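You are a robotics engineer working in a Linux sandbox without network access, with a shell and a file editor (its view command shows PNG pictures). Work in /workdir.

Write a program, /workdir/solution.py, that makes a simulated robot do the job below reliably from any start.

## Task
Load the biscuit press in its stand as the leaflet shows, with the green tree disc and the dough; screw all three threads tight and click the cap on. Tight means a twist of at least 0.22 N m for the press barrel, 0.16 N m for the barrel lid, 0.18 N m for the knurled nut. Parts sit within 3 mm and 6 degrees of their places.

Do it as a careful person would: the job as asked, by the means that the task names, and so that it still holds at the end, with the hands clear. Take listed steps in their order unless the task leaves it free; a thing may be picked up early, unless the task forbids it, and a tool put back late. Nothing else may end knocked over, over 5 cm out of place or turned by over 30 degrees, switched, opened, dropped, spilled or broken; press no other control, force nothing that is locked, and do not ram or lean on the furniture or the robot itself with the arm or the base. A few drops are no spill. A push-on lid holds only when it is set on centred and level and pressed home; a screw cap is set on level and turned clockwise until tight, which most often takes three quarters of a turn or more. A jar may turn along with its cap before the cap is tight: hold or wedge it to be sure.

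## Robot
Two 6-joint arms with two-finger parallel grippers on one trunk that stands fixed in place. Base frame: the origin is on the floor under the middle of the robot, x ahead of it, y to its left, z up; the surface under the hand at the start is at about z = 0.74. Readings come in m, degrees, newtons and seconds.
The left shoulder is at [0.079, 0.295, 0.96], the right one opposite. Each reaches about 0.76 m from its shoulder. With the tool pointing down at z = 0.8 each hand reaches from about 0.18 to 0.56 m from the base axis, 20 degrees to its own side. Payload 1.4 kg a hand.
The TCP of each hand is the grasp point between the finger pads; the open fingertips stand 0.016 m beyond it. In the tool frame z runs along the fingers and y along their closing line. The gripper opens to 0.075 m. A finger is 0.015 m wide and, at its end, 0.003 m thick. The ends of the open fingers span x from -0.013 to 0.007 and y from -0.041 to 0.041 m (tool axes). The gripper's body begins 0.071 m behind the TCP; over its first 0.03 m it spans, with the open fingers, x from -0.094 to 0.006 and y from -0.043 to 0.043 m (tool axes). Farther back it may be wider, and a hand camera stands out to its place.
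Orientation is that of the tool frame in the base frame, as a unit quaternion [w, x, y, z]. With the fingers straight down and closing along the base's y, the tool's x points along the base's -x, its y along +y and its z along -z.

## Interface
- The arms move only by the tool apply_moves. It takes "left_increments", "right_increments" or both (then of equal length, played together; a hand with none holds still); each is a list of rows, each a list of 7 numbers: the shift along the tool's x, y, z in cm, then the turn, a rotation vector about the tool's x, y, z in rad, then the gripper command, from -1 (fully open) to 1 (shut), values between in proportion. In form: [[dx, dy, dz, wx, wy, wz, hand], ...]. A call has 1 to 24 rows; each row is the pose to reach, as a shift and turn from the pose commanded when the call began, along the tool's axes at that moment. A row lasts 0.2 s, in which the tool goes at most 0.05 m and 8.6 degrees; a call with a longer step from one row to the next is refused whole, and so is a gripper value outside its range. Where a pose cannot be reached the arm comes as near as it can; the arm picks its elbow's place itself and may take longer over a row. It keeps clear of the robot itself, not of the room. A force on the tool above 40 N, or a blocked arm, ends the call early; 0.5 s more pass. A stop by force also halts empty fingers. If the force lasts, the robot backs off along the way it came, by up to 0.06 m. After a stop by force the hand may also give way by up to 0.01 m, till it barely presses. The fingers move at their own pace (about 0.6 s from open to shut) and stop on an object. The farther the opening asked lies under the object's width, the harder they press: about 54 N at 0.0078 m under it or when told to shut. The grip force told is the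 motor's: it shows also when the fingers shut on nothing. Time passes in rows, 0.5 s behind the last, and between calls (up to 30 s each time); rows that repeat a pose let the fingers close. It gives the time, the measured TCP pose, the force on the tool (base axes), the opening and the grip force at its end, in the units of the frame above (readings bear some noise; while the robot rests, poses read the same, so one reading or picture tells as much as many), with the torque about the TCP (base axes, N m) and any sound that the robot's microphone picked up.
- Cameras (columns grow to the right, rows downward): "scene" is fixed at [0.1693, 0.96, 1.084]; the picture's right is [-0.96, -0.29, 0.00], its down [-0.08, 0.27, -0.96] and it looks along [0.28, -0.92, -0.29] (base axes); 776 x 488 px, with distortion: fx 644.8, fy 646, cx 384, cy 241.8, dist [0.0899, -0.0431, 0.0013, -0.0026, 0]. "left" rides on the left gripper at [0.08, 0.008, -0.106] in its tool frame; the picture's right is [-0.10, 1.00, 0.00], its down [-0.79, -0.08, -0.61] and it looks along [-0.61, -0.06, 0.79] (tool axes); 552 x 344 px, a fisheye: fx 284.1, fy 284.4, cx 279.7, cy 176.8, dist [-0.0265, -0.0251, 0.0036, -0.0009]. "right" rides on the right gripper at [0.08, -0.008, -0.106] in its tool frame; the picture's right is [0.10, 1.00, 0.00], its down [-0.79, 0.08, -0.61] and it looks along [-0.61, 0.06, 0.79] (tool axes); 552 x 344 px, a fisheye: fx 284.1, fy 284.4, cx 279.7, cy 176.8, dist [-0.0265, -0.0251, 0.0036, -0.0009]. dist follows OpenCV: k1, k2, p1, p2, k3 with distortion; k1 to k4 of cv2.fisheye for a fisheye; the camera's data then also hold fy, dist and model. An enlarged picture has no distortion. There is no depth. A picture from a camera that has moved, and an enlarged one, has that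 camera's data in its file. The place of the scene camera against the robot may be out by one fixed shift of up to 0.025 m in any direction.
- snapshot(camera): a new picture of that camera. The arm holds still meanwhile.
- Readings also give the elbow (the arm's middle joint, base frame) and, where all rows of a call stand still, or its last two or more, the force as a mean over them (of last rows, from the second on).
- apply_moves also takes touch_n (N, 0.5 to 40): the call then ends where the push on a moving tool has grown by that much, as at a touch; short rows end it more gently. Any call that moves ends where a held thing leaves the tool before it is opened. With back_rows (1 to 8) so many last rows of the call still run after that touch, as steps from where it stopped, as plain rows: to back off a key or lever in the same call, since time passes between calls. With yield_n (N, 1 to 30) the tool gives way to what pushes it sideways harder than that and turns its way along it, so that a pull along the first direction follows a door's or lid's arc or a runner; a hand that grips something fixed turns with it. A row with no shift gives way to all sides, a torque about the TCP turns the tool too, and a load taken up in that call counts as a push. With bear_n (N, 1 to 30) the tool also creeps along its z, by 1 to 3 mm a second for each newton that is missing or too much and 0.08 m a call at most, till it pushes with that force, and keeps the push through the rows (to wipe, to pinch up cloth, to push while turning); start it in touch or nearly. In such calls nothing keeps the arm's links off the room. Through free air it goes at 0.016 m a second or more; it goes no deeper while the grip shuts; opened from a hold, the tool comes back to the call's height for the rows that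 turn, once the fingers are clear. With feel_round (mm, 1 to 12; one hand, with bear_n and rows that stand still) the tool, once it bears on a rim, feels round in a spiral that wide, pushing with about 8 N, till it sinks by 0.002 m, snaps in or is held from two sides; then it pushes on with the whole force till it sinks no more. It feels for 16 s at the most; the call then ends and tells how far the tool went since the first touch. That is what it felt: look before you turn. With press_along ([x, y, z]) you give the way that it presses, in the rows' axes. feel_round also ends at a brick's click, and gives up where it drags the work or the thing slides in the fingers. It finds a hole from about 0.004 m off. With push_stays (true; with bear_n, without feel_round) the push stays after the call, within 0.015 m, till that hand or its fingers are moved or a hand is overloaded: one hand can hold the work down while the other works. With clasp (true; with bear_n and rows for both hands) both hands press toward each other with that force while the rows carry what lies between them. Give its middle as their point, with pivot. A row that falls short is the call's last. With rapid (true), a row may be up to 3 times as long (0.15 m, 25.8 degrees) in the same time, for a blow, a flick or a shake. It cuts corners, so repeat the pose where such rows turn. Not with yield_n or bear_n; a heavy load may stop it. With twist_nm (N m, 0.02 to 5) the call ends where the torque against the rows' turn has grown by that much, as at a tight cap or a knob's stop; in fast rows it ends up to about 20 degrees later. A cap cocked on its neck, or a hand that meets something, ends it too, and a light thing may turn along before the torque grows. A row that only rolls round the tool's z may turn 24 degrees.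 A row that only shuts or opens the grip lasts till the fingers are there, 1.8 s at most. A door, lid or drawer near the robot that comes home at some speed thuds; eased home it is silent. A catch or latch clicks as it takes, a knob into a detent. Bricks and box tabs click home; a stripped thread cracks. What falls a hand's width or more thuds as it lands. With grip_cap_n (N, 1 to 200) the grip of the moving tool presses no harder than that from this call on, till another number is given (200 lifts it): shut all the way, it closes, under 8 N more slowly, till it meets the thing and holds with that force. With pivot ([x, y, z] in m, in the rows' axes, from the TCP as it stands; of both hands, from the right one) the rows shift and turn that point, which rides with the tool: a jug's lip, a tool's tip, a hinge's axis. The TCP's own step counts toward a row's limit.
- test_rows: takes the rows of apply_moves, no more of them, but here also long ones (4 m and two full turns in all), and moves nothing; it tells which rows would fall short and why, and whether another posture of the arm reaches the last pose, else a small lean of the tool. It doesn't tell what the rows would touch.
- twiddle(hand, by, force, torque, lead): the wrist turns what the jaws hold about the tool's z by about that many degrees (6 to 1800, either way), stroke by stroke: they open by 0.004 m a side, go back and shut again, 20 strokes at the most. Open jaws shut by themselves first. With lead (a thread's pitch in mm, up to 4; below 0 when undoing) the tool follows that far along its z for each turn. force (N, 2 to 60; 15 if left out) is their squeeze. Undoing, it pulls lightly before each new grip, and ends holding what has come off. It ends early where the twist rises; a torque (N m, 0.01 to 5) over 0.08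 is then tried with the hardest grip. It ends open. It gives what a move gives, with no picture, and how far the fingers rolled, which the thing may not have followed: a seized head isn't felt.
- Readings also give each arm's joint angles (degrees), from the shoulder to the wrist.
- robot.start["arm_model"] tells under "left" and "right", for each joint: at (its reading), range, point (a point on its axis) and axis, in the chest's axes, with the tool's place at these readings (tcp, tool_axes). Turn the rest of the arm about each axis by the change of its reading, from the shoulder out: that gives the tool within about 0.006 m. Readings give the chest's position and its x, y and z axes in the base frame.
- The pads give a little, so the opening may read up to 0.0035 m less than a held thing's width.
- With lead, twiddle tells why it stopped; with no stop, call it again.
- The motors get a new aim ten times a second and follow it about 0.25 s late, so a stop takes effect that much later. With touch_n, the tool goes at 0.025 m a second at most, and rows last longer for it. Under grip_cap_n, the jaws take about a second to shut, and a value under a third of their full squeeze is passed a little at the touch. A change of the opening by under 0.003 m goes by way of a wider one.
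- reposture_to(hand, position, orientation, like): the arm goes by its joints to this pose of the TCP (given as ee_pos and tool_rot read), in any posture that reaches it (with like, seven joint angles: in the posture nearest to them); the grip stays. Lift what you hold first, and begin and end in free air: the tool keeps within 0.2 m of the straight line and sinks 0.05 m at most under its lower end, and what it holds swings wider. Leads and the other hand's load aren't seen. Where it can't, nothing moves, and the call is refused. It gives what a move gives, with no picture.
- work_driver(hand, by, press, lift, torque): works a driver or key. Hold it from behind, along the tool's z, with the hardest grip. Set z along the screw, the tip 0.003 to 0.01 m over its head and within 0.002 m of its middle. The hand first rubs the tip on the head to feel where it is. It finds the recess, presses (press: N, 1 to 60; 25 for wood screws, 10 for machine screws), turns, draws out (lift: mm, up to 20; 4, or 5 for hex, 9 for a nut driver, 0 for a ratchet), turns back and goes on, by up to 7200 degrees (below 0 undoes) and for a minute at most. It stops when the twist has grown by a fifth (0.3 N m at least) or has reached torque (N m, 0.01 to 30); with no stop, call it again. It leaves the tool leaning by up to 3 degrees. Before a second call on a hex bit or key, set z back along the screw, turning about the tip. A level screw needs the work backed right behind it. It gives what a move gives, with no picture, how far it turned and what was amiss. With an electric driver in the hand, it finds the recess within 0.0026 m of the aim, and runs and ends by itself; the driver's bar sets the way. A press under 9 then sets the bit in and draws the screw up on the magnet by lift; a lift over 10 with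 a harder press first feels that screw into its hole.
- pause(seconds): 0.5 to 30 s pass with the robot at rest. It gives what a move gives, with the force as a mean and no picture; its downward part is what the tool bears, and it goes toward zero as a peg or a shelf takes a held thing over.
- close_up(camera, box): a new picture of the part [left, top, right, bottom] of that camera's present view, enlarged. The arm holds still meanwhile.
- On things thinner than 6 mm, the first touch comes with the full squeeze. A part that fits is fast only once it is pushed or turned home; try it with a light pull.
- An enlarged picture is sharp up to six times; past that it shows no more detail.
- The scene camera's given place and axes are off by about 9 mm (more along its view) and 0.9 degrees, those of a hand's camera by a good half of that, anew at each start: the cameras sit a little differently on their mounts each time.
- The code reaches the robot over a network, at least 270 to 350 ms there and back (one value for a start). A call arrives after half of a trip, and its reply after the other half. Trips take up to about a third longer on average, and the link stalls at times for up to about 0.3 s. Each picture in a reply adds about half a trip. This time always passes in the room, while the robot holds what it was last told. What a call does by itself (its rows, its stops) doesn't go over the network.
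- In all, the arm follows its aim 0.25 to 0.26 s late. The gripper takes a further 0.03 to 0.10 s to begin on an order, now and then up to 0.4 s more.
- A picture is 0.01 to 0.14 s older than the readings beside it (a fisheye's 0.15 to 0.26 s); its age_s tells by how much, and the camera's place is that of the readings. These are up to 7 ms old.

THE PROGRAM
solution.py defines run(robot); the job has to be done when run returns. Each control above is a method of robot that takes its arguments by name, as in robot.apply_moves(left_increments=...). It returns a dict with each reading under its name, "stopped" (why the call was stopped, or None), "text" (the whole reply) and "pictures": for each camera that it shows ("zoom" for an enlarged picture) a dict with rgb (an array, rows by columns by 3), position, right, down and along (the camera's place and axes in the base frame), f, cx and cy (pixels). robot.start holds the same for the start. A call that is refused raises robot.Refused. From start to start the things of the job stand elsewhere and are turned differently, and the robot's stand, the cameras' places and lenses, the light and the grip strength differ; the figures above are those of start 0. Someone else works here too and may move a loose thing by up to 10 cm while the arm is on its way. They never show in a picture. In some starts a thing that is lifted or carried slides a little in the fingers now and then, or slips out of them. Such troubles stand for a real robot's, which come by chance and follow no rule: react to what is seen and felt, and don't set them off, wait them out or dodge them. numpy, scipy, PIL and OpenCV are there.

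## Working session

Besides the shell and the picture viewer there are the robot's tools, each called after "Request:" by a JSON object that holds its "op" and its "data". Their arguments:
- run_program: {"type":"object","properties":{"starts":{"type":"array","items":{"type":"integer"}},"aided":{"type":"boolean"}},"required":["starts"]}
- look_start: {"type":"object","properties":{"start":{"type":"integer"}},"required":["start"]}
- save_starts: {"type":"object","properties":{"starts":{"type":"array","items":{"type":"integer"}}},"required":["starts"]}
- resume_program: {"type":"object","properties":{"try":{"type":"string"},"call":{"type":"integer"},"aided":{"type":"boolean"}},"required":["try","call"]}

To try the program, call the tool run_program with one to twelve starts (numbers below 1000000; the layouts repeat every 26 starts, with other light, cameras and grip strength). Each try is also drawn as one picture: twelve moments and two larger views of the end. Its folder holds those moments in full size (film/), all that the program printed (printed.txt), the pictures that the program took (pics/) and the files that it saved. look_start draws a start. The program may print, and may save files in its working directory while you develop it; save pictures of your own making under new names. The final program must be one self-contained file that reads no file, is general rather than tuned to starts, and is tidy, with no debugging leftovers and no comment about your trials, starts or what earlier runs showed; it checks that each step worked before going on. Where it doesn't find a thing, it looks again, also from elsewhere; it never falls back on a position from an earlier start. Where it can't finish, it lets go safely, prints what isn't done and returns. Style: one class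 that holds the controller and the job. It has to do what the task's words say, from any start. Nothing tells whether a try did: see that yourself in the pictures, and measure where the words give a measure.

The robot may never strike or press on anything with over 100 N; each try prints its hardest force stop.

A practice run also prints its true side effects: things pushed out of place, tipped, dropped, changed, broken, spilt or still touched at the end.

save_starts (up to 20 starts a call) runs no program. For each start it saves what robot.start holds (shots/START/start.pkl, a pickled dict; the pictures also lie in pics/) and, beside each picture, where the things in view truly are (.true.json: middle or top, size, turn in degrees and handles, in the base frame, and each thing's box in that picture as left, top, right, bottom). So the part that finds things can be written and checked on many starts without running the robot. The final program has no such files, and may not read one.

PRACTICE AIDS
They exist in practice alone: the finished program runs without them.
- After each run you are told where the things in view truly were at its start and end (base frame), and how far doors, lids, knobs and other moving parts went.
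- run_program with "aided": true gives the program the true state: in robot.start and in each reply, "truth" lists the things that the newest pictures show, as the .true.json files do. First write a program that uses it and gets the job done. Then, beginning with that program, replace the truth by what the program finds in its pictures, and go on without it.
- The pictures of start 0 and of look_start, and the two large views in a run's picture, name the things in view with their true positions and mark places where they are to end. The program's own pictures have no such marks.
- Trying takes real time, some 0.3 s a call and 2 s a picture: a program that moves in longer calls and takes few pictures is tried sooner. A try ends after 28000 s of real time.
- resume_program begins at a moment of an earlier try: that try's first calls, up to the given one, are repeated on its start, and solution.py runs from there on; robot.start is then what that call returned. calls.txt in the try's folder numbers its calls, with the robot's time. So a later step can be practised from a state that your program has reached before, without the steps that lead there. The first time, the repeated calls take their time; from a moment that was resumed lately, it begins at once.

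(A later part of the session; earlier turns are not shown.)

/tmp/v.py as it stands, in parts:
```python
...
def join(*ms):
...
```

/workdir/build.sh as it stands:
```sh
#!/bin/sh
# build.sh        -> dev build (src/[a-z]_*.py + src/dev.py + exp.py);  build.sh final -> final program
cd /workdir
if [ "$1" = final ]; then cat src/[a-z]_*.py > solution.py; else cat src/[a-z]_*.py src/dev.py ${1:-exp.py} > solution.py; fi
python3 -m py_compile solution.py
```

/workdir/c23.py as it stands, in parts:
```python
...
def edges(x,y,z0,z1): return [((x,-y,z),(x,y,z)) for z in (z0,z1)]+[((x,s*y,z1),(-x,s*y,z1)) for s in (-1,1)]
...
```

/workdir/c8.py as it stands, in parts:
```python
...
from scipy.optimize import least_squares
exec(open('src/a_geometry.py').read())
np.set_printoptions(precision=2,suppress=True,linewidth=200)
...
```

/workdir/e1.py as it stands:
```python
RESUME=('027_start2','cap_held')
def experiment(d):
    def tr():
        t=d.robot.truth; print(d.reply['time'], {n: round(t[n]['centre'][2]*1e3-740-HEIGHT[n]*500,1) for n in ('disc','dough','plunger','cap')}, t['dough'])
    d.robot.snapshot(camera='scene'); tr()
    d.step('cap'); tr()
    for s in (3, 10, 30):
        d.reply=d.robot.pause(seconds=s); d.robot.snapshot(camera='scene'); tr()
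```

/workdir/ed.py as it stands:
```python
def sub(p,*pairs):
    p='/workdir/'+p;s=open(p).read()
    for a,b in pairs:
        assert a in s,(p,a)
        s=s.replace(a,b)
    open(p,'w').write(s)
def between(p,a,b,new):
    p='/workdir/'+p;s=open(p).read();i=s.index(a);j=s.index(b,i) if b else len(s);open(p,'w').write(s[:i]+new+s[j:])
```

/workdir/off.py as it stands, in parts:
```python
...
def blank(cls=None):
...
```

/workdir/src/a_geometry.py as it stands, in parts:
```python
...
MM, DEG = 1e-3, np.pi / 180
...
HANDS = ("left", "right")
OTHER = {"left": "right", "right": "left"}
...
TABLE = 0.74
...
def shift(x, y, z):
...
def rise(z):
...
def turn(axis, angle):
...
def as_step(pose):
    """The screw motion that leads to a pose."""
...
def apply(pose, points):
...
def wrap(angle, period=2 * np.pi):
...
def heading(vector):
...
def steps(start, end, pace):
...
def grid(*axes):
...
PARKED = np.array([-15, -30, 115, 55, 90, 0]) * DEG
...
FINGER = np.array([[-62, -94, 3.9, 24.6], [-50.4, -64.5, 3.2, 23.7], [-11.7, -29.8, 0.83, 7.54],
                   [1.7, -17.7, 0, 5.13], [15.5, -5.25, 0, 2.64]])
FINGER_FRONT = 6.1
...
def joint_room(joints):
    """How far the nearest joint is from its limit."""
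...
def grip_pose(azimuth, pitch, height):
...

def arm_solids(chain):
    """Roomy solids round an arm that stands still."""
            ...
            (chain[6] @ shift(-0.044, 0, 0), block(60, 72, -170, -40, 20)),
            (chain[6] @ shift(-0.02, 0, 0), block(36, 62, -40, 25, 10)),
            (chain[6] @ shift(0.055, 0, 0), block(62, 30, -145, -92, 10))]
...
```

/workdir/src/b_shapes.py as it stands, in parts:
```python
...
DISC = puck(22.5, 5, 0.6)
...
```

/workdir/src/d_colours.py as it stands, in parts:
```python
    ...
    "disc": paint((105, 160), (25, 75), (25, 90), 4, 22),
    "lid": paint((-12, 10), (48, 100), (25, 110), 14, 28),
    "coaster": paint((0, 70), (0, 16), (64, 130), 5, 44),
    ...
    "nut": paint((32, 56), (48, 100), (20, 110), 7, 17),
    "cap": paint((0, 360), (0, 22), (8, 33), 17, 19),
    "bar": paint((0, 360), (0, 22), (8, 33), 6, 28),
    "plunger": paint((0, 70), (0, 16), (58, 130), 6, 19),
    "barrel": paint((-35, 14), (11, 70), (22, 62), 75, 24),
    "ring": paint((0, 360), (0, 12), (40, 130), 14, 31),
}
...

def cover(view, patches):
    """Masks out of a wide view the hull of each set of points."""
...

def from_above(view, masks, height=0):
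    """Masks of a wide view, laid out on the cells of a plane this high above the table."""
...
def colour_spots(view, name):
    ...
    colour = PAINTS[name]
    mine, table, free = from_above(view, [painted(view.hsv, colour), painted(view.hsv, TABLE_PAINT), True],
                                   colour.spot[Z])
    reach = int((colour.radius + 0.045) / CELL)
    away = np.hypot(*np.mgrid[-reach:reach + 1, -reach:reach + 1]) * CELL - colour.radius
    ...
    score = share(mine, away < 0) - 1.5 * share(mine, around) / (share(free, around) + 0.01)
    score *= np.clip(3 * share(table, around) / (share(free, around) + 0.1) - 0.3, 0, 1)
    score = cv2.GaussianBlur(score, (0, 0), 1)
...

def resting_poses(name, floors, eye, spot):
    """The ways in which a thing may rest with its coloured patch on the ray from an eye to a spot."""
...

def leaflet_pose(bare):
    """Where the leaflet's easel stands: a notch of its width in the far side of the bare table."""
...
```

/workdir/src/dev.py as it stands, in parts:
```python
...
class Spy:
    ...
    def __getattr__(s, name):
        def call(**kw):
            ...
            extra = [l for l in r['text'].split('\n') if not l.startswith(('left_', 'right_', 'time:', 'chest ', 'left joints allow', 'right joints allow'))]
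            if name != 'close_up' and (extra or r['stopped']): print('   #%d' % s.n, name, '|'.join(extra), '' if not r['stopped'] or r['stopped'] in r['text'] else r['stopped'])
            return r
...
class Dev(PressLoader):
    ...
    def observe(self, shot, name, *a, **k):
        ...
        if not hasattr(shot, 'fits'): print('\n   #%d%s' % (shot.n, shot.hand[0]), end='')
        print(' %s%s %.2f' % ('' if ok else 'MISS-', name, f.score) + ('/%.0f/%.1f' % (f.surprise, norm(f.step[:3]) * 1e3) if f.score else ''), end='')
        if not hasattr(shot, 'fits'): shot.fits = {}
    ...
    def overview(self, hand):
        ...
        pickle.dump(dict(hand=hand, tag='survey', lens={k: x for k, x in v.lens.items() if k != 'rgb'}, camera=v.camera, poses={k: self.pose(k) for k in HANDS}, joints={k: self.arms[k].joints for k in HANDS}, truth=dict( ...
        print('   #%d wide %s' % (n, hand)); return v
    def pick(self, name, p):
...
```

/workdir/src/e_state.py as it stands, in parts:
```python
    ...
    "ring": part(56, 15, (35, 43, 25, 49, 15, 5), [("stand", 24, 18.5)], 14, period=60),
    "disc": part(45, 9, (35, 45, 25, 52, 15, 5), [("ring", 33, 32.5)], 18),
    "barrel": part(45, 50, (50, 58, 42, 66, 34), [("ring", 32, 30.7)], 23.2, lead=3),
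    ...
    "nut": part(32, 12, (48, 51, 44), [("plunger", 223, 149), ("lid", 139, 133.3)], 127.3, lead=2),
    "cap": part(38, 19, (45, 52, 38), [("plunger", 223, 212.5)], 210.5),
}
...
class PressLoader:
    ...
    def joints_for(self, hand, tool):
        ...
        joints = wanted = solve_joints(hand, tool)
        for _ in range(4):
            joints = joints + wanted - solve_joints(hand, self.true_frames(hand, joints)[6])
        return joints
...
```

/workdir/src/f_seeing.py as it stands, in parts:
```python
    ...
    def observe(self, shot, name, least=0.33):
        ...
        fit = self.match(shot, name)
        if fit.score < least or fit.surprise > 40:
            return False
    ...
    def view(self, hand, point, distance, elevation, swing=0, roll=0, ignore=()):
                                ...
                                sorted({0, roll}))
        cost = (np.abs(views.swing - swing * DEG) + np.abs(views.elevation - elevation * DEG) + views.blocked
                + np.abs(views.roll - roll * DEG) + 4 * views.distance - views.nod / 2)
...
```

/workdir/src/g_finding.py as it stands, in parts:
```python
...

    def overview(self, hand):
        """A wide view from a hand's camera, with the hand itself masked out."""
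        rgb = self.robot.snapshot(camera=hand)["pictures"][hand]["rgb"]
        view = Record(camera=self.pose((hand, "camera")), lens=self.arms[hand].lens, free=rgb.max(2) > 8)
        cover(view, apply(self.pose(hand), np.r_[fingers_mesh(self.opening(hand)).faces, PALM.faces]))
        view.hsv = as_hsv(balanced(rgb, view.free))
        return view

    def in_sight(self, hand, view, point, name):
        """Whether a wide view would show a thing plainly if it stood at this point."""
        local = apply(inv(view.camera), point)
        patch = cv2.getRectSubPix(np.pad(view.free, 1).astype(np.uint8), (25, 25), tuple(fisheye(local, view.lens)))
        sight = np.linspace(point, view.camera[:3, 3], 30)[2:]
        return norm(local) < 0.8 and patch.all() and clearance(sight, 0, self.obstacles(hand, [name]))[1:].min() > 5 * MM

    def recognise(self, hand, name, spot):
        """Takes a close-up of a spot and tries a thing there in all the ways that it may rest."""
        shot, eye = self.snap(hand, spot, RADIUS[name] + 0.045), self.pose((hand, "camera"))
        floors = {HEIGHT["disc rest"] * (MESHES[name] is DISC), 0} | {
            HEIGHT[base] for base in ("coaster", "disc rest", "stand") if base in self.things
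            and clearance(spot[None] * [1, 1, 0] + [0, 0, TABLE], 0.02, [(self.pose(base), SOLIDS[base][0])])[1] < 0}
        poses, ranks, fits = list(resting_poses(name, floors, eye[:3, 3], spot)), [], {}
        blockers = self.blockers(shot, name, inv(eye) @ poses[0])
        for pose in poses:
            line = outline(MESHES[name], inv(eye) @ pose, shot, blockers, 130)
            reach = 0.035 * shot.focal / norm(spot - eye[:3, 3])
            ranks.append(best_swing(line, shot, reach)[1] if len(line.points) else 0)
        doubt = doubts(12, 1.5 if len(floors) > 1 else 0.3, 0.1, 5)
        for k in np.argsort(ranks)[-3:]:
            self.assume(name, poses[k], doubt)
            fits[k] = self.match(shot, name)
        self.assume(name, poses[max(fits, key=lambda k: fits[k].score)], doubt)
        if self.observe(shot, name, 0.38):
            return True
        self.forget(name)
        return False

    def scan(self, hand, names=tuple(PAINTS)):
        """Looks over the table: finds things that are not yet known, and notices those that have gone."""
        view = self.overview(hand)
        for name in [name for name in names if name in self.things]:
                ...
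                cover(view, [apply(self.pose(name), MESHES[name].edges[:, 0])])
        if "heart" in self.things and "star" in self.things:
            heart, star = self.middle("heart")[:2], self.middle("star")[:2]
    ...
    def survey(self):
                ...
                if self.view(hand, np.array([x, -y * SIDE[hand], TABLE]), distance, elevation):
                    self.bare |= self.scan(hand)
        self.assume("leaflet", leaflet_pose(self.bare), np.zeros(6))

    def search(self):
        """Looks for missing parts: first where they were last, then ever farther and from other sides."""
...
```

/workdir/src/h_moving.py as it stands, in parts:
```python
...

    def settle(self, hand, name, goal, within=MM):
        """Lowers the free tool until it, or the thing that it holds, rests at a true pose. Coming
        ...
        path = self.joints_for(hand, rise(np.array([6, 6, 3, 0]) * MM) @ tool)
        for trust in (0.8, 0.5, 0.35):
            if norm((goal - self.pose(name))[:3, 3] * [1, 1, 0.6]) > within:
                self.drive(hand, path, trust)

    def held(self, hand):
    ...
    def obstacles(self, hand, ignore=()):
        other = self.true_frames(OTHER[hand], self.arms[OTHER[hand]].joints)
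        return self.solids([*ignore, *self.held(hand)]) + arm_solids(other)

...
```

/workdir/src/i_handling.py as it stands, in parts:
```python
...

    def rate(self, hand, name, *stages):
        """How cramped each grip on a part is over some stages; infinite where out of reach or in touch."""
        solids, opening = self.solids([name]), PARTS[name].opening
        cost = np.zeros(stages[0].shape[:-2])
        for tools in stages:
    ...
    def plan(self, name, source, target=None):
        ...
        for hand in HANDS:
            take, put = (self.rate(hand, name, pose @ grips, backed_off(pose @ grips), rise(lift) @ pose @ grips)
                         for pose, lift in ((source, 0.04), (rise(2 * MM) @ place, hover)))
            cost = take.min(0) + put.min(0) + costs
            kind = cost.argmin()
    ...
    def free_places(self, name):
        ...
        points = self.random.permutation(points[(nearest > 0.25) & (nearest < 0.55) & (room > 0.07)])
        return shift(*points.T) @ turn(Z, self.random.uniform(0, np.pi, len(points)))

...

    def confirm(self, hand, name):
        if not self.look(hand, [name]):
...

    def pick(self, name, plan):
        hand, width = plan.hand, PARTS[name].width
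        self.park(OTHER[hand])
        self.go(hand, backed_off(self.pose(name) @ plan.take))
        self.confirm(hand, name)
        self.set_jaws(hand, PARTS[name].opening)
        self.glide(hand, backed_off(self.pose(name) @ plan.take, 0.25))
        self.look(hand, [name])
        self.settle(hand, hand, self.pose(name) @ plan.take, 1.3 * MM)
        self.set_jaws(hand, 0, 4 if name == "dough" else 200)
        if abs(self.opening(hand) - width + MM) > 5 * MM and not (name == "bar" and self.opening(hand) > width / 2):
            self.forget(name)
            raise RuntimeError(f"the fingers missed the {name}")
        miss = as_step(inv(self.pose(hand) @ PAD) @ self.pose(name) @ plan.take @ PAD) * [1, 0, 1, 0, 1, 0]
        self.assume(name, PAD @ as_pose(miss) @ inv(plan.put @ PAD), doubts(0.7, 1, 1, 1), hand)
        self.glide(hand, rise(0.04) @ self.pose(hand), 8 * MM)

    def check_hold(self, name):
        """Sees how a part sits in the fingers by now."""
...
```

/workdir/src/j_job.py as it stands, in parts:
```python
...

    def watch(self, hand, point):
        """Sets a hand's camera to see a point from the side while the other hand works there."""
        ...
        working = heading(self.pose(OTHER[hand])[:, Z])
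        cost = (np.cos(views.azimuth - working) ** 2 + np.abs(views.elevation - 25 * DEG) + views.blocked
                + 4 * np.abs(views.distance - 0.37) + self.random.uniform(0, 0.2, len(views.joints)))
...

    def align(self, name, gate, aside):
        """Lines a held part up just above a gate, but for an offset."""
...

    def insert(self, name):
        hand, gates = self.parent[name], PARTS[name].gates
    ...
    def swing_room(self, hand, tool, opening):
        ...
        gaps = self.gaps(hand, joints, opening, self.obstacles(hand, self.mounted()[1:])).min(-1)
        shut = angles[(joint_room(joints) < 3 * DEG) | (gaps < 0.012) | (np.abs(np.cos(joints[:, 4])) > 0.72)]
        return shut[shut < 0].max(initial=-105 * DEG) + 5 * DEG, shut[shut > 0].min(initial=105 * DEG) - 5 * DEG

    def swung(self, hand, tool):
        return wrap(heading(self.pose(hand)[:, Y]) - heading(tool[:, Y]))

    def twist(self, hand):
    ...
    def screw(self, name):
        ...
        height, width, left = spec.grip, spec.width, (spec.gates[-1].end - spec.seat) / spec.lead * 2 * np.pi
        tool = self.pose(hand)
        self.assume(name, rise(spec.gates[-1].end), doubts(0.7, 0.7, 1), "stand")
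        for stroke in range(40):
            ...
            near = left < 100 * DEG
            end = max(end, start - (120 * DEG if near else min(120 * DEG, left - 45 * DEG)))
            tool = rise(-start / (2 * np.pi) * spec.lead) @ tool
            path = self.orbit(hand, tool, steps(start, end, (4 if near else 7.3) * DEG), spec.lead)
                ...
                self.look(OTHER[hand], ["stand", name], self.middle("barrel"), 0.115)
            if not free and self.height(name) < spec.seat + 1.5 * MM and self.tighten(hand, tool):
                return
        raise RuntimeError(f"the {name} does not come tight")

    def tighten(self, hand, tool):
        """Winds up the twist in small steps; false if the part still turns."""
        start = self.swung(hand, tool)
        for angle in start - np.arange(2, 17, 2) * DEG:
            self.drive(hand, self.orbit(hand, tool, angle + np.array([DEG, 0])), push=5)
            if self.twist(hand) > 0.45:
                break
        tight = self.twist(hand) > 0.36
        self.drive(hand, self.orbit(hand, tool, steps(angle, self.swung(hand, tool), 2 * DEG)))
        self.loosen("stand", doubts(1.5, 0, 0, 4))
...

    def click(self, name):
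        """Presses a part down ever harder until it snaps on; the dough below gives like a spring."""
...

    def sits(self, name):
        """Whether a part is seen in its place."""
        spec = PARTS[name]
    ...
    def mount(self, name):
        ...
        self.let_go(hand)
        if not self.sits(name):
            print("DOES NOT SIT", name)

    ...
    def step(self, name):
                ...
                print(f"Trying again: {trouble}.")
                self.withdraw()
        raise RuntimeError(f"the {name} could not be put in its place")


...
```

```bash
cd /workdir && export OMP_NUM_THREADS=1 OPENBLAS_NUM_THREADS=1 && python3 - <<'E'
from ed import *
sub('src/a_geometry.py',
('def arm_solids(chain):','def arm_solids(chain, opening):'),
('block(36, 62, -40, 25, 10)','block(32, opening / MM / 2 + 22, -40, 20, 10)'))
sub('src/h_moving.py',
('arm_solids(other)','arm_solids(other, self.opening(OTHER[hand]))'))
sub('src/d_colours.py',
('''    "lid": paint((-12, 10), (48, 100), (25, 110), 14, 28),''','''    "lid": paint((-12, 10), (48, 100), (25, 110), 14, 28, tilts=(0, 132.5, 90)),'''),
('''(8, 33), 17, 19),''','''(8, 33), 17, 19, tilts=(0, 180, 90, 64)),'''),
('''(58, 130), 6, 19),''','''(58, 130), 6, 19, tilts=(0, 96.6)),'''),
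('''(22, 62), 75, 24),''','''(22, 62), 75, 24, tilts=(0, 90)),'''),
('''(40, 130), 14, 31),''','''(40, 130), 14, 31, tilts=(0, 180)),'''),
('''    mine, table, free = from_above(view, [painted(view.hsv, colour), painted(view.hsv, TABLE_PAINT), True],
                                   colour.spot[Z])
''','''    mine, ground, free = from_above(view, [painted(view.hsv, colour) & ~view.ground, view.ground, True], colour.spot[Z])
'''),
('share(table, around)','share(ground, around)'))
between('src/d_colours.py','def cover(view','def from_above','''def hulls(view, patches):
    """A mask of a wide view that covers the hull of each set of points, with a margin."""
    mask = np.zeros(view.lens["rgb"].shape[:2], np.uint8)
    for pixels in fisheye(apply(inv(view.camera), patches), view.lens):
        cv2.fillConvexPoly(mask, cv2.convexHull(pixels.round().astype(np.int32)), 1)
    return cv2.dilate(mask, np.ones((7, 7))) > 0


def explain(view, name, pose):
    """Takes a known thing out of a wide view. Those on which others may rest count as ground."""
    mask = hulls(view, [apply(pose, MESHES[name].edges[:, 0])])
    if name in ("stand", "coaster"):
        view.ground |= mask & painted(view.hsv, PAINTS[name])
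    else:
        view.free &= ~mask


''')
between('src/d_colours.py','def resting_poses','def leaflet_pose','''def resting_poses(name, tilt, floors):
    """The ways in which a thing may rest at this tilt on floors of these heights."""
    period = {"stand": 180, "bar": 180, "ring": 60}.get(name, 360 if np.sin(tilt) > 0.01 else 1)
    yaw, floor = grid(np.arange(0, period, 10) * DEG, list(floors))
    lowest = apply(turn(Y, tilt), MESHES[name].edges)[..., Z].min()
    return rise(TABLE + floor - lowest) @ turn(Z, yaw) @ turn(Y, tilt)


def onto_ray(name, pose, eye, spot):
    """Slides a thing over its floor until its coloured patch is on the ray from an eye to a spot."""
    mark = apply(pose, PAINTS[name].spot)
    return shift(*eye + (spot - eye) * (mark - eye)[Z] / (spot - eye)[Z] - mark) @ pose


def is_green(shot, pixels):
    """Whether much of what lies within an outline is green."""
    mask = cv2.fillConvexPoly(np.zeros(shot.image.shape[:2], np.uint8), cv2.convexHull(pixels.astype(np.int32)), 1)
    red, green, blue = shot.image[mask > 0].T
    return np.mean((green > 1.15 * red) & (green > blue)) > 0.25


''')
sub('src/f_seeing.py',
('''        if fit.score < least or fit.surprise > 40:''','''        if fit.score < least or fit.surprise > 40 or (name == "disc" and not is_green(shot, fit.line.pixels)):'''))
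between('src/g_finding.py','    def overview','        if "heart" in self.things','''    def overview(self, hand):
        """A wide view from a hand's camera, with the hand itself masked out."""
        rgb = self.robot.snapshot(camera=hand)["pictures"][hand]["rgb"]
        view = Record(camera=self.pose((hand, "camera")), lens=self.arms[hand].lens)
        gripper = apply(self.pose(hand), np.r_[fingers_mesh(self.opening(hand)).faces, PALM.faces])
        view.clear = (rgb.max(2) > 8) & ~hulls(view, gripper)
        view.hsv = as_hsv(balanced(rgb, view.clear))
        view.free, view.ground = view.clear.copy(), painted(view.hsv, TABLE_PAINT)
        return view

    def in_sight(self, hand, view, point, name):
        """Whether a wide view would show a thing plainly if it stood at this point."""
        local = apply(inv(view.camera), point)
        patch = cv2.getRectSubPix(np.pad(view.clear, 1).astype(np.uint8), (25, 25), tuple(fisheye(local, view.lens)))
        room = clearance(np.linspace(point, view.camera[:3, 3], 30)[3:], 0, self.obstacles(hand, [name]))
        return norm(local) < 0.8 and patch.all() and room[1:].min() > 5 * MM

    def recognise(self, hand, name, spot):
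        """Takes a close-up of a spot and tries a thing there in all the ways that it may rest."""
        shot, camera = self.snap(hand, spot, RADIUS[name] + 0.045), self.pose((hand, "camera"))
        eye, best = camera[:3, 3], Record(score=-1)
        bases = [base for base in ("coaster", "disc rest", "stand") if base in self.things]
        gaps = clearance(spot[None] * [1, 1, 0] + [0, 0, TABLE], 0.03, [(self.pose(b), SOLIDS[b][0]) for b in bases])
        floors = {0, HEIGHT["disc rest"] * (MESHES[name] is DISC), *(HEIGHT[b] for b in np.compress(gaps[1:] < 0, bases))}
        doubt = doubts(12, 2.5 if len(floors) > 1 else 0.3, 0.1, 5)
        for tilt in PAINTS[name].tilts:
            poses = [onto_ray(name, pose, eye, spot) for pose in resting_poses(name, tilt, floors)]
            blockers = self.blockers(shot, name, inv(camera) @ poses[0])
            lines = [outline(MESHES[name], inv(camera) @ pose, shot, blockers, 130) for pose in poses]
            reach = 0.035 * shot.focal / norm(spot - eye)
            for k in np.argsort([best_swing(line, shot, reach)[1] if len(line.points) else 0 for line in lines])[-3:]:
                self.assume(name, poses[k], doubt)
                fit = self.match(shot, name)
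                score = fit.score - 0.08 * (tilt > 0)
                if score > best.score:
                    best = Record(score=score, pose=poses[k], spot=apply(camera @ fit.pose, PAINTS[name].spot))
        self.assume(name, onto_ray(name, best.pose, eye, best.spot), doubt)
        if best.score > 0.33 and self.observe(shot, name, 0.38):
            return True
        self.forget(name)
        return False

    def confirm(self, hand, name):
        """Whether a thing is still seen where it was; if not, it has to be found anew."""
        if not self.look(hand, [name]):
            self.forget(name)
        return name in self.things

    def scan(self, hand, names=tuple(PAINTS)):
        """Looks over the table: finds things that are not yet known, and notices those that have gone."""
        view = self.overview(hand)
        for name in [name for name in names if name in self.things]:
            spot, spots = apply(self.pose(name), PAINTS[name].spot), colour_spots(view, name)
            ray = (spot - view.camera[:3, 3]) / norm(spot - view.camera[:3, 3])
            if (name in self.mounted() or (norm(np.cross(spots - spot, ray), axis=1) < 0.018).any()
                    or not self.in_sight(hand, view, spot, name) or self.confirm(hand, name)):
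                explain(view, name, self.pose(name))
        for name in [name for name in names if name not in self.things]:
            spots = [spot for spot in colour_spots(view, name)[:5] if self.in_sight(hand, view, spot, name)]
            if any(self.recognise(hand, name, spot) for spot in spots[:2]):
                explain(view, name, self.pose(name))
''')
sub('src/i_handling.py',
('''    def rate(self, hand, name, *stages):
        """How cramped each grip on a part is over some stages; infinite where out of reach or in touch."""
        solids, opening = self.solids([name]), PARTS[name].opening
''','''    def rate(self, hand, opening, solids, stages):
        """How cramped each grip is over some stages; infinite where out of reach or in touch."""
'''),
('''            take, put = (self.rate(hand, name, pose @ grips, backed_off(pose @ grips), rise(lift) @ pose @ grips)
                         for pose, lift in ((source, 0.04), (rise(2 * MM) @ place, hover)))
''','''            take, put = (self.rate(hand, spec.opening, self.solids([name]), [tools, backed_off(tools), lift @ tools])
                         for tools, lift in ((source @ grips, rise(0.04)), (rise(2 * MM) @ place @ grips, rise(hover))))
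'''))
between('src/i_handling.py','    def confirm','        self.settle(hand, hand, self.pose(name) @ plan.take','''    def pick(self, name, plan):
        hand, width = plan.hand, PARTS[name].width
        self.park(OTHER[hand])
        self.go(hand, backed_off(self.pose(name) @ plan.take))
        for _ in range(2):
            if not self.confirm(hand, name):
                raise RuntimeError(f"the {name} is not where it was")
            self.set_jaws(hand, PARTS[name].opening)
            self.glide(hand, backed_off(self.pose(name) @ plan.take, 0.3))
            if self.look(hand, [name]):
                break
            self.glide(hand, backed_off(self.pose(name) @ plan.take))
        self.glide(hand, backed_off(self.pose(name) @ plan.take, 0.2))
''')
sub('src/i_handling.py',
('''        self.glide(hand, rise(0.04) @ self.pose(hand), 8 * MM)
''','''        self.lift(name, 0.04)

    def lift(self, name, least):
        """Raises a held part by at least so much, and clear of the press if it is on it."""
        hand, on_press = self.parent[name], norm((self.pose(name) - self.pose("stand"))[:2, 3]) < 0.03
        way = max(least, (PARTS[name].gates[0].mouth + 0.025 - self.height(name)) * on_press)
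        self.glide(hand, rise(way) @ self.pose(hand), 8 * MM)
'''),
('''        for _ in range(4):
            self.search()''','''        for _ in range(6):
            self.search()'''),
('''                self.scan(hand)
                self.search()
''','''                self.scan(hand)
            if self.missing():
                continue
'''),
('self.random.uniform(0, np.pi, len(points))','self.random.uniform(0, 2 * np.pi, len(points))'))
sub('src/e_state.py',
('[("ring", 33, 32.5)]','[("ring", 32, 34)]'))
between('src/j_job.py','    def align','    def insert','''    def lowest(self, name):
        """How low a held part may go before the fingertips come near the rim of what takes it."""
        tips = apply(inv(self.value[name]), np.array([[FINGER_FRONT, 0, FINGER[-1, 0]]]) * MM)
        rim = PARTS[name].gates[0]
        return 0 if rim.guide == "plunger" else rim.mouth + (4 if name == "dough" else 2) * MM - tips[0, Z]

    def align(self, name, gate, aside):
        """Lines a held part up just above a gate, but for an offset."""
        hand, rounds = self.parent[name], 0
        # Seen along the fingers, the squeezed dough is out of shape.
        cameras = [OTHER[hand]] if name == "dough" else [hand, OTHER[hand]]
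        for tried in range(7):
            if self.inspect(name, gate.guide, cameras) < (1 if tried else len(cameras)):
                self.loosen(name, SLIDE)
                self.loosen("stand", doubts(15, 0, 0, 4) * (tried - rounds))
                self.watch(OTHER[hand], self.pose(name)[:3, 3])
                self.look(OTHER[hand], ["stand"], self.middle("stand"), 0.17)
                continue
            goal = shift(*aside, 0) @ self.above(gate.guide, max(gate.mouth + 3 * MM, self.lowest(name)), name)
            near = norm((goal - self.pose(name))[:3, 3]) < 3 * MM
            rounds += 1
            if (self.settle(hand, name, goal) and near) or rounds > 3:
                return
        raise RuntimeError(f"the {name} was not seen over its place")

    def lower(self, name, gate, aside):
        """Lowers a held part through a gate, bit by bit; false if it catches on the way."""
        hand, end = self.parent[name], max(gate.end, self.lowest(name))
        for height in steps(self.height(name), end, 0.012) if end < gate.mouth else ():
            tool = shift(*aside, 0) @ self.above(gate.guide, height, name) @ inv(self.value[name])
            if not self.glide(hand, tool, 4 * MM):
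                return False
            if self.height(name) > height + 2.5 * MM:
                self.glide(hand, rise(-3 * MM) @ tool, 3 * MM)
            if self.height(name) > height + 3 * MM:
                return False
        return True

''')
sub('src/h_moving.py',
('''        for trust in (0.8, 0.5, 0.35):
            if norm((goal - self.pose(name))[:3, 3] * [1, 1, 0.6]) > within:
                self.drive(hand, path, trust)
''','''        for trust in (0.8, 0.5, 0.35, None):
            there = norm((goal - self.pose(name))[:3, 3] * [1, 1, 0.6]) < within
            if there or not trust:
                return there
            self.drive(hand, path, trust)
'''),('within=MM)','within=1.2 * MM)'))
between('src/j_job.py','    def click','    def sits','''    def steady(self, hand):
        """Grips the rod just above the nut, so that a push on the cap does not squash the dough."""
        azimuth, pitch = grid(np.arange(0, 360, 6) * DEG, np.array([56, 64, 72, 80, 88]) * DEG)
        grips = grip_pose(azimuth, pitch, 0.151)
        tools = self.pose("stand") @ grips
        cost = self.rate(hand, 0.035, self.obstacles(hand, ["plunger", "nut", "lid"]), [tools, tools @ rise(-0.05)])
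        if cost.min() == np.inf:
            return False
        self.set_jaws(hand, 0.035)
        if not self.travel(hand, self.joints_for(hand, tools[cost.argmin()] @ rise(-0.05))):
            return False
        self.look(hand, ["plunger", "lid", "nut"], self.middle("nut"), 0.07)
        self.glide(hand, rise(5 * MM) @ self.pose("stand") @ grips[cost.argmin()])
        self.settle(hand, hand, self.pose("stand") @ grips[cost.argmin()])
        self.set_jaws(hand, 0)
        return True

    def click(self, name):
        """Presses a part down ever harder until it snaps on."""
        hand = self.parent[name]
        self.steady(OTHER[hand])
        tool, heard = self.pose(hand), False
        for push in range(3, 22, 3):
            tool[Z, 3] = self.pose(hand)[Z, 3]
            self.drive(hand, self.joints_for(hand, np.array([tool] * 3)), push=push - np.arange(3)[::-1])
            heard = "snap" in self.reply["text"]
            if heard:
                break
        self.drive(hand, self.joints_for(hand, np.array([tool] * 3)), push=np.linspace(push, 0, 4)[1:])
        if not heard:
            raise RuntimeError(f"the {name} did not click")

''')
sub('src/j_job.py',('''        if not self.sits(name):
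''','''        self.withdraw()
        if not self.sits(name):
'''))
E
cat > c30.py <<'E'
from off import *
from multiprocessing import Pool
L=pickle.load(open('layouts.pkl','rb'))
def one(k):
    d=blank();d.reply=dict(d.reply);d.bare=L[k][1]
    for h in HANDS: d.arms[h].joints=PARKED
    for n,p in L[k][0].items(): d.assume(n,p,doubts(1,1,1))
    s='%2d %s '%(k,d.pose('stand')[:2,3])
    for n in PARTS:
        p=d.plan(n,d.pose(n)) if n in('barrel','lid','nut','cap') else None
        d.assume(n,rise(PARTS[n].seat)@turn(Z,90*DEG*(n=='bar')),doubts(1,1,1),'stand')
        if p and p.cost<np.inf:
            tool=d.pose(n)@p.put;h=p.hand
            if n!='cap':
                if n=='lid': tool=shift(*d.pose('stand')[:3,3])@grip_pose(heading(tool[:,Z]),59*DEG,.11)
                a,b=d.swing_room(h,tool,.07);q=d.orbit(h,tool,np.linspace(a,b,20));s+='%s %s %.0f..%.0f el %.0f | '%(n[:3],h[0],a/DEG,b/DEG,q[:,2].min()/DEG)
            else:
                d.arms[h].joints=d.joints_for(h,tool);d.reply[h+'_grip_width']=.037;o=OTHER[h]
                azimuth, pitch = grid(np.arange(0, 360, 6) * DEG, np.array([56, 64, 72, 80, 88]) * DEG);tools=d.pose('stand')@grip_pose(azimuth,pitch,.151);S=d.obstacles(o,["plunger", "nut", "lid"])
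                c=d.rate(o,.035,S,[tools,tools@rise(-.05)]);i=c.argmin();g=d.gaps(o,d.joints_for(o,tools[i:i+1]),.035,S)[0]
                s+='cap %s steady %.1f pitch %.0f apart %.0f gap %.0f arm %.0f'%(h[0],c[i],pitch[i]/DEG,wrap(heading(tools[i][:,Z])-heading(tool[:,Z]))/DEG,g.min()*1e3,g[-7:-1].min()*1e3)
    return s
with Pool() as p: print('\n'.join(p.map(one,range(26))))
E
python3 c30.py
```

```text
 0 [0.42 0.08] bar r -55..60 el 81 | lid l -35..45 el 129 | nut l -25..95 el 102 | cap r steady 1.6 pitch 88 apart -120 gap 16 arm 16
 1 [0.39 0.04] bar l -50..60 el 114 | lid r -45..40 el 115 | nut r -25..100 el 84 | cap r steady 1.6 pitch 88 apart -130 gap 16 arm 16
 2 [ 0.56 -0.08] bar r -55..60 el 71 | lid l -45..45 el 56 | nut r -100..25 el 53 | cap r steady 0.8 pitch 88 apart -100 gap 15 arm 15
 3 [ 0.47 -0.03] bar l -55..55 el 83 | lid l -40..45 el 99 | nut r -50..75 el 80 | cap r steady 0.8 pitch 88 apart -108 gap 16 arm 16
 4 [0.5  0.07] bar l -50..60 el 93 | lid r -40..45 el 83 | nut r -55..60 el 48 | 
 5 [0.35 0.04] bar r -55..55 el 106 | lid l -40..35 el 138 | nut r -60..60 el 94 | cap r steady 2.0 pitch 88 apart -134 gap 17 arm 17
 6 [0.47 0.12] bar l -55..55 el 107 | lid r -45..45 el 77 | nut l -40..80 el 95 | cap l steady 0.8 pitch 88 apart 98 gap 16 arm 16
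 7 [ 0.51 -0.03] bar l -55..60 el 66 | lid r -45..40 el 100 | nut l -40..85 el 45 | cap l steady 0.9 pitch 88 apart 110 gap 16 arm 16
 8 [ 0.52 -0.  ] bar l -60..55 el 67 | lid r -40..45 el 93 | nut r -100..25 el 52 | cap r steady 0.9 pitch 88 apart -104 gap 15 arm 15
 9 [0.37 0.03] bar l -50..55 el 118 | lid l -35..45 el 130 | nut l -55..60 el 107 | cap r steady 1.7 pitch 88 apart -130 gap 16 arm 16
10 [ 0.47 -0.03] bar r -55..55 el 92 | lid l -45..40 el 98 | nut r -70..50 el 79 | cap r steady 0.9 pitch 88 apart -114 gap 17 arm 17
11 [0.44 0.02] bar r -55..55 el 92 | lid r -45..40 el 107 | nut l -75..45 el 85 | cap r steady 1.0 pitch 88 apart -118 gap 16 arm 16
12 [0.53 0.05] bar l -60..45 el 79 | lid r -40..45 el 81 | nut r -55..60 el 37 | cap r steady 0.9 pitch 88 apart -102 gap 15 arm 15
13 [0.43 0.03] bar l -55..55 el 105 | lid r -45..40 el 110 | nut r -85..40 el 78 | cap r steady 1.3 pitch 88 apart -122 gap 16 arm 16
14 [0.42 0.16] bar l -55..50 el 124 | lid l -40..35 el 138 | nut l -60..55 el 112 | cap r steady 2.0 pitch 88 apart -114 gap 17 arm 17
15 [0.32 0.04] bar r -20..55 el 114 | lid r -20..40 el 130 | nut l -30..45 el 119 | cap r steady 2.4 pitch 88 apart -138 gap 18 arm 18
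16 [0.4  0.03] bar r -60..50 el 98 | lid l -35..45 el 126 | nut r -65..60 el 85 | cap r steady 1.6 pitch 80 apart -114 gap 7 arm 7
17 [ 0.52 -0.14] bar l -40..45 el 34 | lid r -40..45 el 110 | nut r -60..65 el 78 | cap r steady 0.7 pitch 88 apart -102 gap 18 arm 18
18 [0.36 0.1 ] bar l -30..55 el 131 | lid r -45..40 el 106 | nut r -85..40 el 73 | cap r steady 2.6 pitch 80 apart -122 gap 2 arm 2
19 [0.39 0.04] bar r -50..60 el 99 | lid r -35..45 el 116 | nut l -80..40 el 104 | cap r steady 1.7 pitch 80 apart -114 gap 7 arm 7
20 [ 0.46 -0.1 ] bar l -55..45 el 65 | lid l -45..45 el 84 | nut l -40..85 el 36 | cap r steady 0.8 pitch 88 apart -110 gap 16 arm 16
21 [ 0.6  -0.06] bar l -35..40 el 35 | lid r -45..45 el 75 | nut r -45..65 el 37 | cap r steady 0.8 pitch 88 apart -96 gap 16 arm 16
22 [ 0.41 -0.06] bar l -55..60 el 88 | lid r -35..45 el 129 | nut l -70..55 el 75 | cap r steady 0.9 pitch 88 apart -116 gap 17 arm 17
23 [0.39 0.12] bar r -60..50 el 80 | lid l -35..40 el 141 | nut r -85..35 el 65 | cap l steady 0.8 pitch 88 apart 124 gap 16 arm 16
24 [0.63 0.03] bar r -40..30 el 27 | lid l -45..45 el 52 | nut l -40..45 el 26 | cap l steady 0.7 pitch 88 apart 102 gap 18 arm 18
25 [0.54 0.04] bar r -60..55 el 48 | lid l -40..50 el 89 | nut r -30..85 el 31 | cap r steady 0.9 pitch 88 apart -98 gap 16 arm 16
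```

```bash
cd /workdir && export OMP_NUM_THREADS=1 OPENBLAS_NUM_THREADS=1 && python3 - <<'E'
from ed import *
sub('src/j_job.py',
('''        shut = angles[(joint_room(joints) < 3 * DEG) | (gaps < 0.012) | (np.abs(np.cos(joints[:, 4])) > 0.72)]
        return shut[shut < 0].max(initial=-105 * DEG) + 5 * DEG, shut[shut > 0].min(initial=105 * DEG) - 5 * DEG
''','''        shut = angles[(joint_room(joints) < 3 * DEG) | (gaps < 0.012) | (np.abs(np.cos(joints[:, 4])) > 0.72)]
        free = (angles > shut[shut < 0].max(initial=-np.pi)) & (angles < shut[shut > 0].min(initial=np.pi))
        # A nearly straight elbow holds the hand's height poorly.
        free &= joints[:, 2] > min(38 * DEG, joints[free, 2].max() - 14 * DEG)
        return angles[free].min(), angles[free].max()
'''),
('''        tool = self.pose(hand)
        self.assume(name, rise(spec.gates''','''        tool, idle, push = self.pose(hand), [0.1], 5
        self.assume(name, rise(spec.gates'''),
('''            end = max(end, start - (120 * DEG if near else min(120 * DEG, left - 45 * DEG)))
''','''            end = start - np.clip(start - end, 5 * DEG, 120 * DEG if near else min(120 * DEG, left - 45 * DEG))
'''),
('''            if not free and self.height(name) < spec.seat + 1.5 * MM and self.tighten(hand, tool):
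                return
''','''            if free:
                idle.append(self.twist(hand))
            elif self.height(name) < spec.seat + 1.5 * MM:
                if self.tighten(hand, tool, np.median(idle), push):
                    return
                push += 2
            if push > 13:
                break
'''),
('''    def tighten(self, hand, tool):
        """Winds up the twist in small steps; false if the part still turns."""''','''    def tighten(self, hand, tool, idle, push):
        """Winds the twist up in small steps, well past that of idle turning; false if the part still turns."""'''),
('''angle + np.array([DEG, 0])), push=5)
            if self.twist(hand) > 0.45:
                break
        tight = self.twist(hand) > 0.36
''','''angle + np.array([DEG, 0])), push=push)
            if self.twist(hand) > idle + 0.42:
                break
        tight = self.twist(hand) > idle + 0.32
'''),
('''        self.set_jaws(hand, 0.035)
''','''        self.set_jaws(hand, 0.024)
'''),
('self.rate(hand, 0.035,','self.rate(hand, 0.024,'),
('''        self.settle(hand, hand, self.pose("stand") @ grips[cost.argmin()])
''','''        self.settle(hand, hand, self.pose("stand") @ grips[cost.argmin()])
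        self.glide(hand, rise(-6 * MM) @ self.pose("stand") @ grips[cost.argmin()], 3 * MM)
'''))
between('src/j_job.py','    def sits',None,'''    def sits(self, name, height):
        """Whether a part is seen on the press at this height. If not, it counts as loose again."""
        place = rise(height) @ turn(Z, PARTS[name].yaw)
        for tried in range(3):
            for hand in HANDS if tried else ():
                self.watch(hand, apply(self.pose("stand") @ place, [0, 0, HEIGHT[name] / 2]), 25 + 20 * (height < 0.02))
            self.assume(name, place, doubts(0.8, 1.5, 1.5, 3) * (1 + tried), "stand")
            seen = any([name in self.look(hand, self.mounted(), self.middle(name), 0.1) for hand in HANDS])
            miss = np.abs(as_step(inv(place) @ self.value[name]))
            if seen and (miss < doubts(4, 2.7, 5, 4.5 if name == "bar" else 180)).all():
                return True
        self.attach(name, None, doubts(1, 1, 1))
        if not seen:
            self.forget(name)
        return False

    def mount(self, name):
        """One attempt to bring a part to its place and make it fast."""
        spec = PARTS[name]
        if self.parent.get(name) not in HANDS:
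            self.fetch(name)
        hand = self.parent[name]
        self.insert(name)
        if spec.lead:
            self.screw(name)
        if name == "cap":
            self.click(name)
        self.attach(name, "stand", doubts(1, 1.5, 1))
        self.let_go(hand)
        self.withdraw()
        if not self.sits(name, spec.seat):
            if not spec.lead and name != "cap":
                raise RuntimeError(f"the {name} has not settled in its place")
            print(f"The {name} was felt to be fast, but it is not seen in its place.")
            self.assume(name, rise(spec.seat), doubts(1, 1.5, 1), "stand")

    def withdraw(self):
        """Brings both hands away from the work, the upper one first; a part that is held stays in the hand."""
        for hand in sorted(HANDS, key=lambda side: -self.pose(side)[Z, 3]):
            if self.held(hand):
                self.lift(self.held(hand)[0], 0)
            elif self.arms[hand].jaw > -1:
                self.let_go(hand)

    def step(self, name):
        """Mounts a part, starting over from wherever it is after a mishap."""
        spec = PARTS[name]
        for _ in range(7):
            try:
                return self.mount(name)
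            except (RuntimeError, self.robot.Refused) as trouble:
                if name in self.mounted():
                    raise
                print(f"Trying again: {trouble}.")
                self.withdraw()
                if name in self.value and name not in self.things and self.on_press(name):
                    if self.sits(name, spec.gates[-1].end if spec.lead else spec.seat):
                        if not spec.lead and name != "cap":
                            return
                        self.attach(name, None, doubts(1, 1, 1))
        raise RuntimeError(f"the {name} could not be put in its place")

    def retire(self):
        """Sets down whatever is still held and brings both hands clear."""
        self.withdraw()
        for hand in sorted(HANDS, key=self.held):
            for name in self.held(hand):
                places = self.free_places(name)[:300]
                tools = places @ inv(self.value[name])
                cost = self.rate(hand, PARTS[name].opening, self.obstacles(hand), [tools, backed_off(tools)])
                self.set_down(name, places[cost.argmin()])
            self.park(hand)

    def load(self):
        undone = list(PARTS)
        try:
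            self.survey()
            while undone:
                self.step(undone[0])
                undone.pop(0)
        except (RuntimeError, self.robot.Refused) as trouble:
            print(f"Stopped: {trouble}. Not done: {', '.join(undone)}.")
        else:
            print("The press is loaded, its three threads are tight and the cap has clicked on.")
        try:
            self.retire()
        except (RuntimeError, self.robot.Refused) as trouble:
            print(f"The hands could not be cleared: {trouble}.")


def run(robot):
    PressLoader(robot).load()
''')
sub('src/j_job.py',
('def watch(self, hand, point):','def watch(self, hand, point, elevation=25):'),
('np.abs(views.elevation - 25 * DEG)','np.abs(views.elevation - elevation * DEG)'))
between('src/i_handling.py','    def lift','    def check_hold','''    def on_press(self, name):
        return norm((self.pose(name) - self.pose("stand"))[:2, 3]) < 0.03

    def lift(self, name, least):
        """Raises a held part by at least so much, and clear of the press if it is on it."""
        way = max(least, (PARTS[name].gates[0].mouth + 0.025 - self.height(name)) * self.on_press(name))
        self.glide(self.parent[name], rise(way) @ self.pose(self.parent[name]), 8 * MM)

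''')
sub('src/dev.py',('''    def sits(self, name):
        ok = super().sits(name); show(self, name); return ok''','''    def sits(self, name, h):
        ok = super().sits(name, h); show(self, name); ok or print('DOES NOT SIT'); return ok'''),
("if name != 'close_up' and (extra","if name not in ('close_up', 'snapshot') and (extra"),
("        print(' %s%s %.2f' % ('' if ok else 'MISS-', name, f.score) +","        if f.score: print(' %s%s %.2f' % ('' if ok else 'MISS-', name, f.score) +"),
("        print('   #%d wide %s' % (n, hand))","        print('   #%d wide %s' % (n, hand), *self.missing())"))
E
sed -i 's/for s in (3, 10, 30)/d.retire()\n    for s in (3,)/' e1.py; ./build.sh e1.py; python3 c30.py | cut -c1-90 | tail -10
```

```text
16 [0.4  0.03] bar r -60..50 el 98 | lid l -35..45 el 126 | nut r -65..60 el 85 | cap r st
17 [ 0.52 -0.14] bar l -40..40 el 39 | lid r -40..45 el 110 | nut r -60..65 el 78 | cap r 
18 [0.36 0.1 ] bar l -30..55 el 131 | lid r -45..40 el 106 | nut r -85..40 el 73 | cap r s
19 [0.39 0.04] bar r -50..60 el 99 | lid r -35..45 el 116 | nut l -80..40 el 104 | cap r s
20 [ 0.46 -0.1 ] bar l -55..45 el 65 | lid l -45..45 el 84 | nut l -40..80 el 45 | cap r s
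21 [ 0.6  -0.06] bar l -30..35 el 44 | lid r -45..45 el 75 | nut r -40..65 el 40 | cap r s
22 [ 0.41 -0.06] bar l -55..60 el 88 | lid r -35..45 el 129 | nut l -70..55 el 75 | cap r 
23 [0.39 0.12] bar r -60..50 el 80 | lid l -35..40 el 141 | nut r -85..35 el 65 | cap l st
24 [0.63 0.03] bar r -35..25 el 38 | lid l -45..45 el 52 | nut l -35..40 el 40 | cap l ste
25 [0.54 0.04] bar r -60..55 el 48 | lid l -40..50 el 89 | nut r -25..80 el 45 | cap r ste
```

Request:
{"op": "resume_program", "data": {"try": "027_start2", "call": 679, "aided": true}}

```text
start 2: the program ran to its end; ended at 1269 s after 37 calls; force stops 0; side effects: none; picture: runs/029_start2/film.png
truly, at the start (base frame, m): filling stand middle [0.559, -0.082, 0.752], turned 12.0 degrees; disc ring middle [0.291, 0.077, 0.749], turned 6.0 degrees; tree disc middle [0.565, 0.187, 0.76], turned -95.0 degrees; chilled dough roll middle [0.283, 0.298, 0.778], turned -143.0 degrees; press plunger middle [0.594, -0.222, 0.807], turned -138.0 degrees; finger bar middle [0.38, 0.0, 0.744], turned -10.0 degrees; press barrel middle [0.452, 0.214, 0.785], turned -92.0 degrees; barrel lid middle [0.36, -0.142, 0.757], turned 153.0 degrees; knurled nut middle [0.387, -0.389, 0.746], turned 168.0 degrees; push cap middle [0.453, -0.213, 0.753], turned -80.0 degrees; dough coaster middle [0.322, 0.298, 0.743], turned -74.0 degrees; heart disc middle [0.558, 0.109, 0.76], turned -95.0 degrees; disc rest middle [0.565, 0.187, 0.749], turned -95.0 degrees; star disc middle [0.572, 0.265, 0.76], turned -95.0 degrees
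truly, at the end (base frame, m): filling stand middle [0.559, -0.081, 0.752], turned 10.0 degrees; disc ring middle [0.558, -0.081, 0.763], turned -52.0 degrees; chilled dough roll middle [0.559, -0.081, 0.795], turned 166.0 degrees; press plunger middle [0.558, -0.081, 0.895], turned -128.0 degrees; finger bar middle [0.558, -0.08, 0.863], turned -80.0 degrees; press barrel middle [0.558, -0.081, 0.808], turned 46.0 degrees; barrel lid middle [0.558, -0.081, 0.861], turned -10.0 degrees; knurled nut middle [0.558, -0.081, 0.873], turned -109.0 degrees; push cap middle [0.558, -0.081, 0.964], turned -70.0 degrees; dough coaster middle [0.322, 0.298, 0.743], turned -74.0 degrees; star disc middle [0.572, 0.265, 0.76], turned -95.0 degrees; disc rest middle [0.565, 0.187, 0.749], turned -95.0 degrees
calls 716 pics 7 real 89 in calls 87
```

```bash
cd /workdir; W=330 ./lg
```

```text
1201.6 {'disc': np.float64(17.5), 'dough': np.float64(22.5), 'plunger': np.float64(87.5), 'cap': np.float64(39.0)} {'name': 'chilled dough roll', 'centre': [0.559, -0.081, 0.795], 'size': [0.036, 0.036, 0.065], 'yaw': 166.0, 'tilt': 0, 'foot_top_z': [0.763, 0.828]}
== checkpoint cap call 680 time 1201.6 real 1
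== checkpoint cap_held call 680 time 1201.6 real 1
   #683r plunger 0.83/1/0.9 cap 0.67/0/0.9
   #684l plunger 0.87/4/2.1 cap 0.63/1/2.4
   #686r MISS-plunger 0.10/0/0.3 cap 0.72/0/0.8
   #687l plunger 0.89/0/0.2 cap 0.60/3/1.4
LOWER cap plunger True [-0.1  0.9 13.4] [-0.3  0.  -1.1] lean 0.1 grip [ 1.2  0.  -0.3  0.6 -0.2 -0.6] [0.3, 0.5, 1.1]
   #694l plunger 0.56/1/0.9 lid 0.46/1/0.9 nut 0.82/0/0.3
   #701 turn 0 dz -1.6 twist 0.03 w 36.4 top 127.2 pad [  1.1   0.3 229.5] [-1.9, -0.6, 2.4]
   #702 turn -0 dz -1.0 twist -0.01 w 36.4 top 127.2 pad [ -0.2   2.1 228.4] [1.2, 0.4, 6.5]
   #703 apply_moves heard: snap 
   #703 turn 0 dz -2.1 twist 0.04 w 36.4 top 127.2 pad [ -0.4  -0.5 226.4] [2.1, 1.8, 10.5]
   #704 turn -0 dz 2.8 twist -0.07 w 36.4 top 127.2 pad [  0.9   0.7 229.2] [-3.0, -0.7, 0.4]
   #711l plunger 0.34/1/0.6 bar 0.53/2/0.8 nut 0.76/1/0.5 cap 0.83/1/1.3
   #712r plunger 0.69/2/1.0 bar 0.38/1/0.6 nut 0.75/0/0.2 cap 0.80/2/0.7
>> cap foot [  0.2   0.5 211.2] lean 0.2 yaw -0.2 stand [557.8 -76.5] 10.3 TRUE [ -1.   0. 211.] -70.0 0 [0.559, -0.081] 10.0
1253.6 {'disc': np.float64(17.5), 'dough': np.float64(22.5), 'plunger': np.float64(87.5), 'cap': np.float64(211.0)} {'name': 'chilled dough roll', 'centre': [0.559, -0.081, 0.795], 'size': [0.036, 0.036, 0.065], 'yaw': 166.0, 'tilt': 0, 'foot_top_z': [0.763, 0.828]}
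1268.0 {'disc': np.float64(17.5), 'dough': np.float64(22.5), 'plunger': np.float64(87.5), 'cap': np.float64(211.0)} {'name': 'chilled dough roll', 'centre': [0.559, -0.081, 0.795], 'size': [0.036, 0.036, 0.065], 'yaw': 166.0, 'tilt': 0, 'foot_top_z': [0.763, 0.828]}
```

```bash
cd /workdir; sed -i 's/212.5)\], 210.5)/212.5)], 211)/' src/e_state.py; ./build.sh
```

```text
(no output)
```

Request:
{"op": "run_program", "data": {"starts": [1], "aided": true}}

```text
start 1: the program ran to its end; ended at 1079 s after 594 calls; force stops 0; side effects: none; picture: runs/030_start1/film.png
truly, at the start (base frame, m): filling stand middle [0.392, 0.04, 0.752], turned 68.0 degrees; disc ring middle [0.661, 0.14, 0.749], turned -2.0 degrees; tree disc middle [0.57, 0.311, 0.76], turned -96.0 degrees; chilled dough roll middle [0.353, 0.415, 0.758], turned -146.0 degrees; press plunger middle [0.47, -0.084, 0.807], turned -177.0 degrees; finger bar middle [0.642, 0.017, 0.744], turned 114.0 degrees; press barrel middle [0.546, 0.138, 0.785], turned 150.0 degrees; barrel lid middle [0.546, 0.01, 0.757], turned 119.0 degrees; knurled nut middle [0.49, -0.38, 0.746], turned 164.0 degrees; push cap middle [0.548, -0.153, 0.753], turned -25.0 degrees; dough coaster middle [0.413, 0.333, 0.743], turned -124.0 degrees; heart disc middle [0.562, 0.234, 0.76], turned -96.0 degrees; disc rest middle [0.57, 0.311, 0.749], turned -96.0 degrees; star disc middle [0.577, 0.389, 0.76], turned -96.0 degrees
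truly, at the end (base frame, m): filling stand middle [0.392, 0.041, 0.752], turned 67.0 degrees; disc ring middle [0.392, 0.041, 0.763], turned 4.0 degrees; tree disc middle [0.391, 0.041, 0.76], turned 175.0 degrees; chilled dough roll middle [0.39, 0.041, 0.795], turned 69.0 degrees; press plunger middle [0.392, 0.04, 0.895], turned -151.0 degrees; finger bar middle [0.391, 0.04, 0.863], turned 154.0 degrees; press barrel middle [0.392, 0.041, 0.808], turned -68.0 degrees; barrel lid middle [0.392, 0.041, 0.861], turned -60.0 degrees; knurled nut middle [0.392, 0.041, 0.873], turned 174.0 degrees; push cap middle [0.392, 0.04, 0.964], turned 1.0 degrees; dough coaster middle [0.413, 0.333, 0.743], turned -124.0 degrees; star disc middle [0.577, 0.389, 0.76], turned -96.0 degrees; disc rest middle [0.57, 0.311, 0.749], turned -96.0 degrees; heart disc middle [0.562, 0.234, 0.76], turned -96.0 degrees
calls 594 pics 154 real 1139 in calls 1089
```

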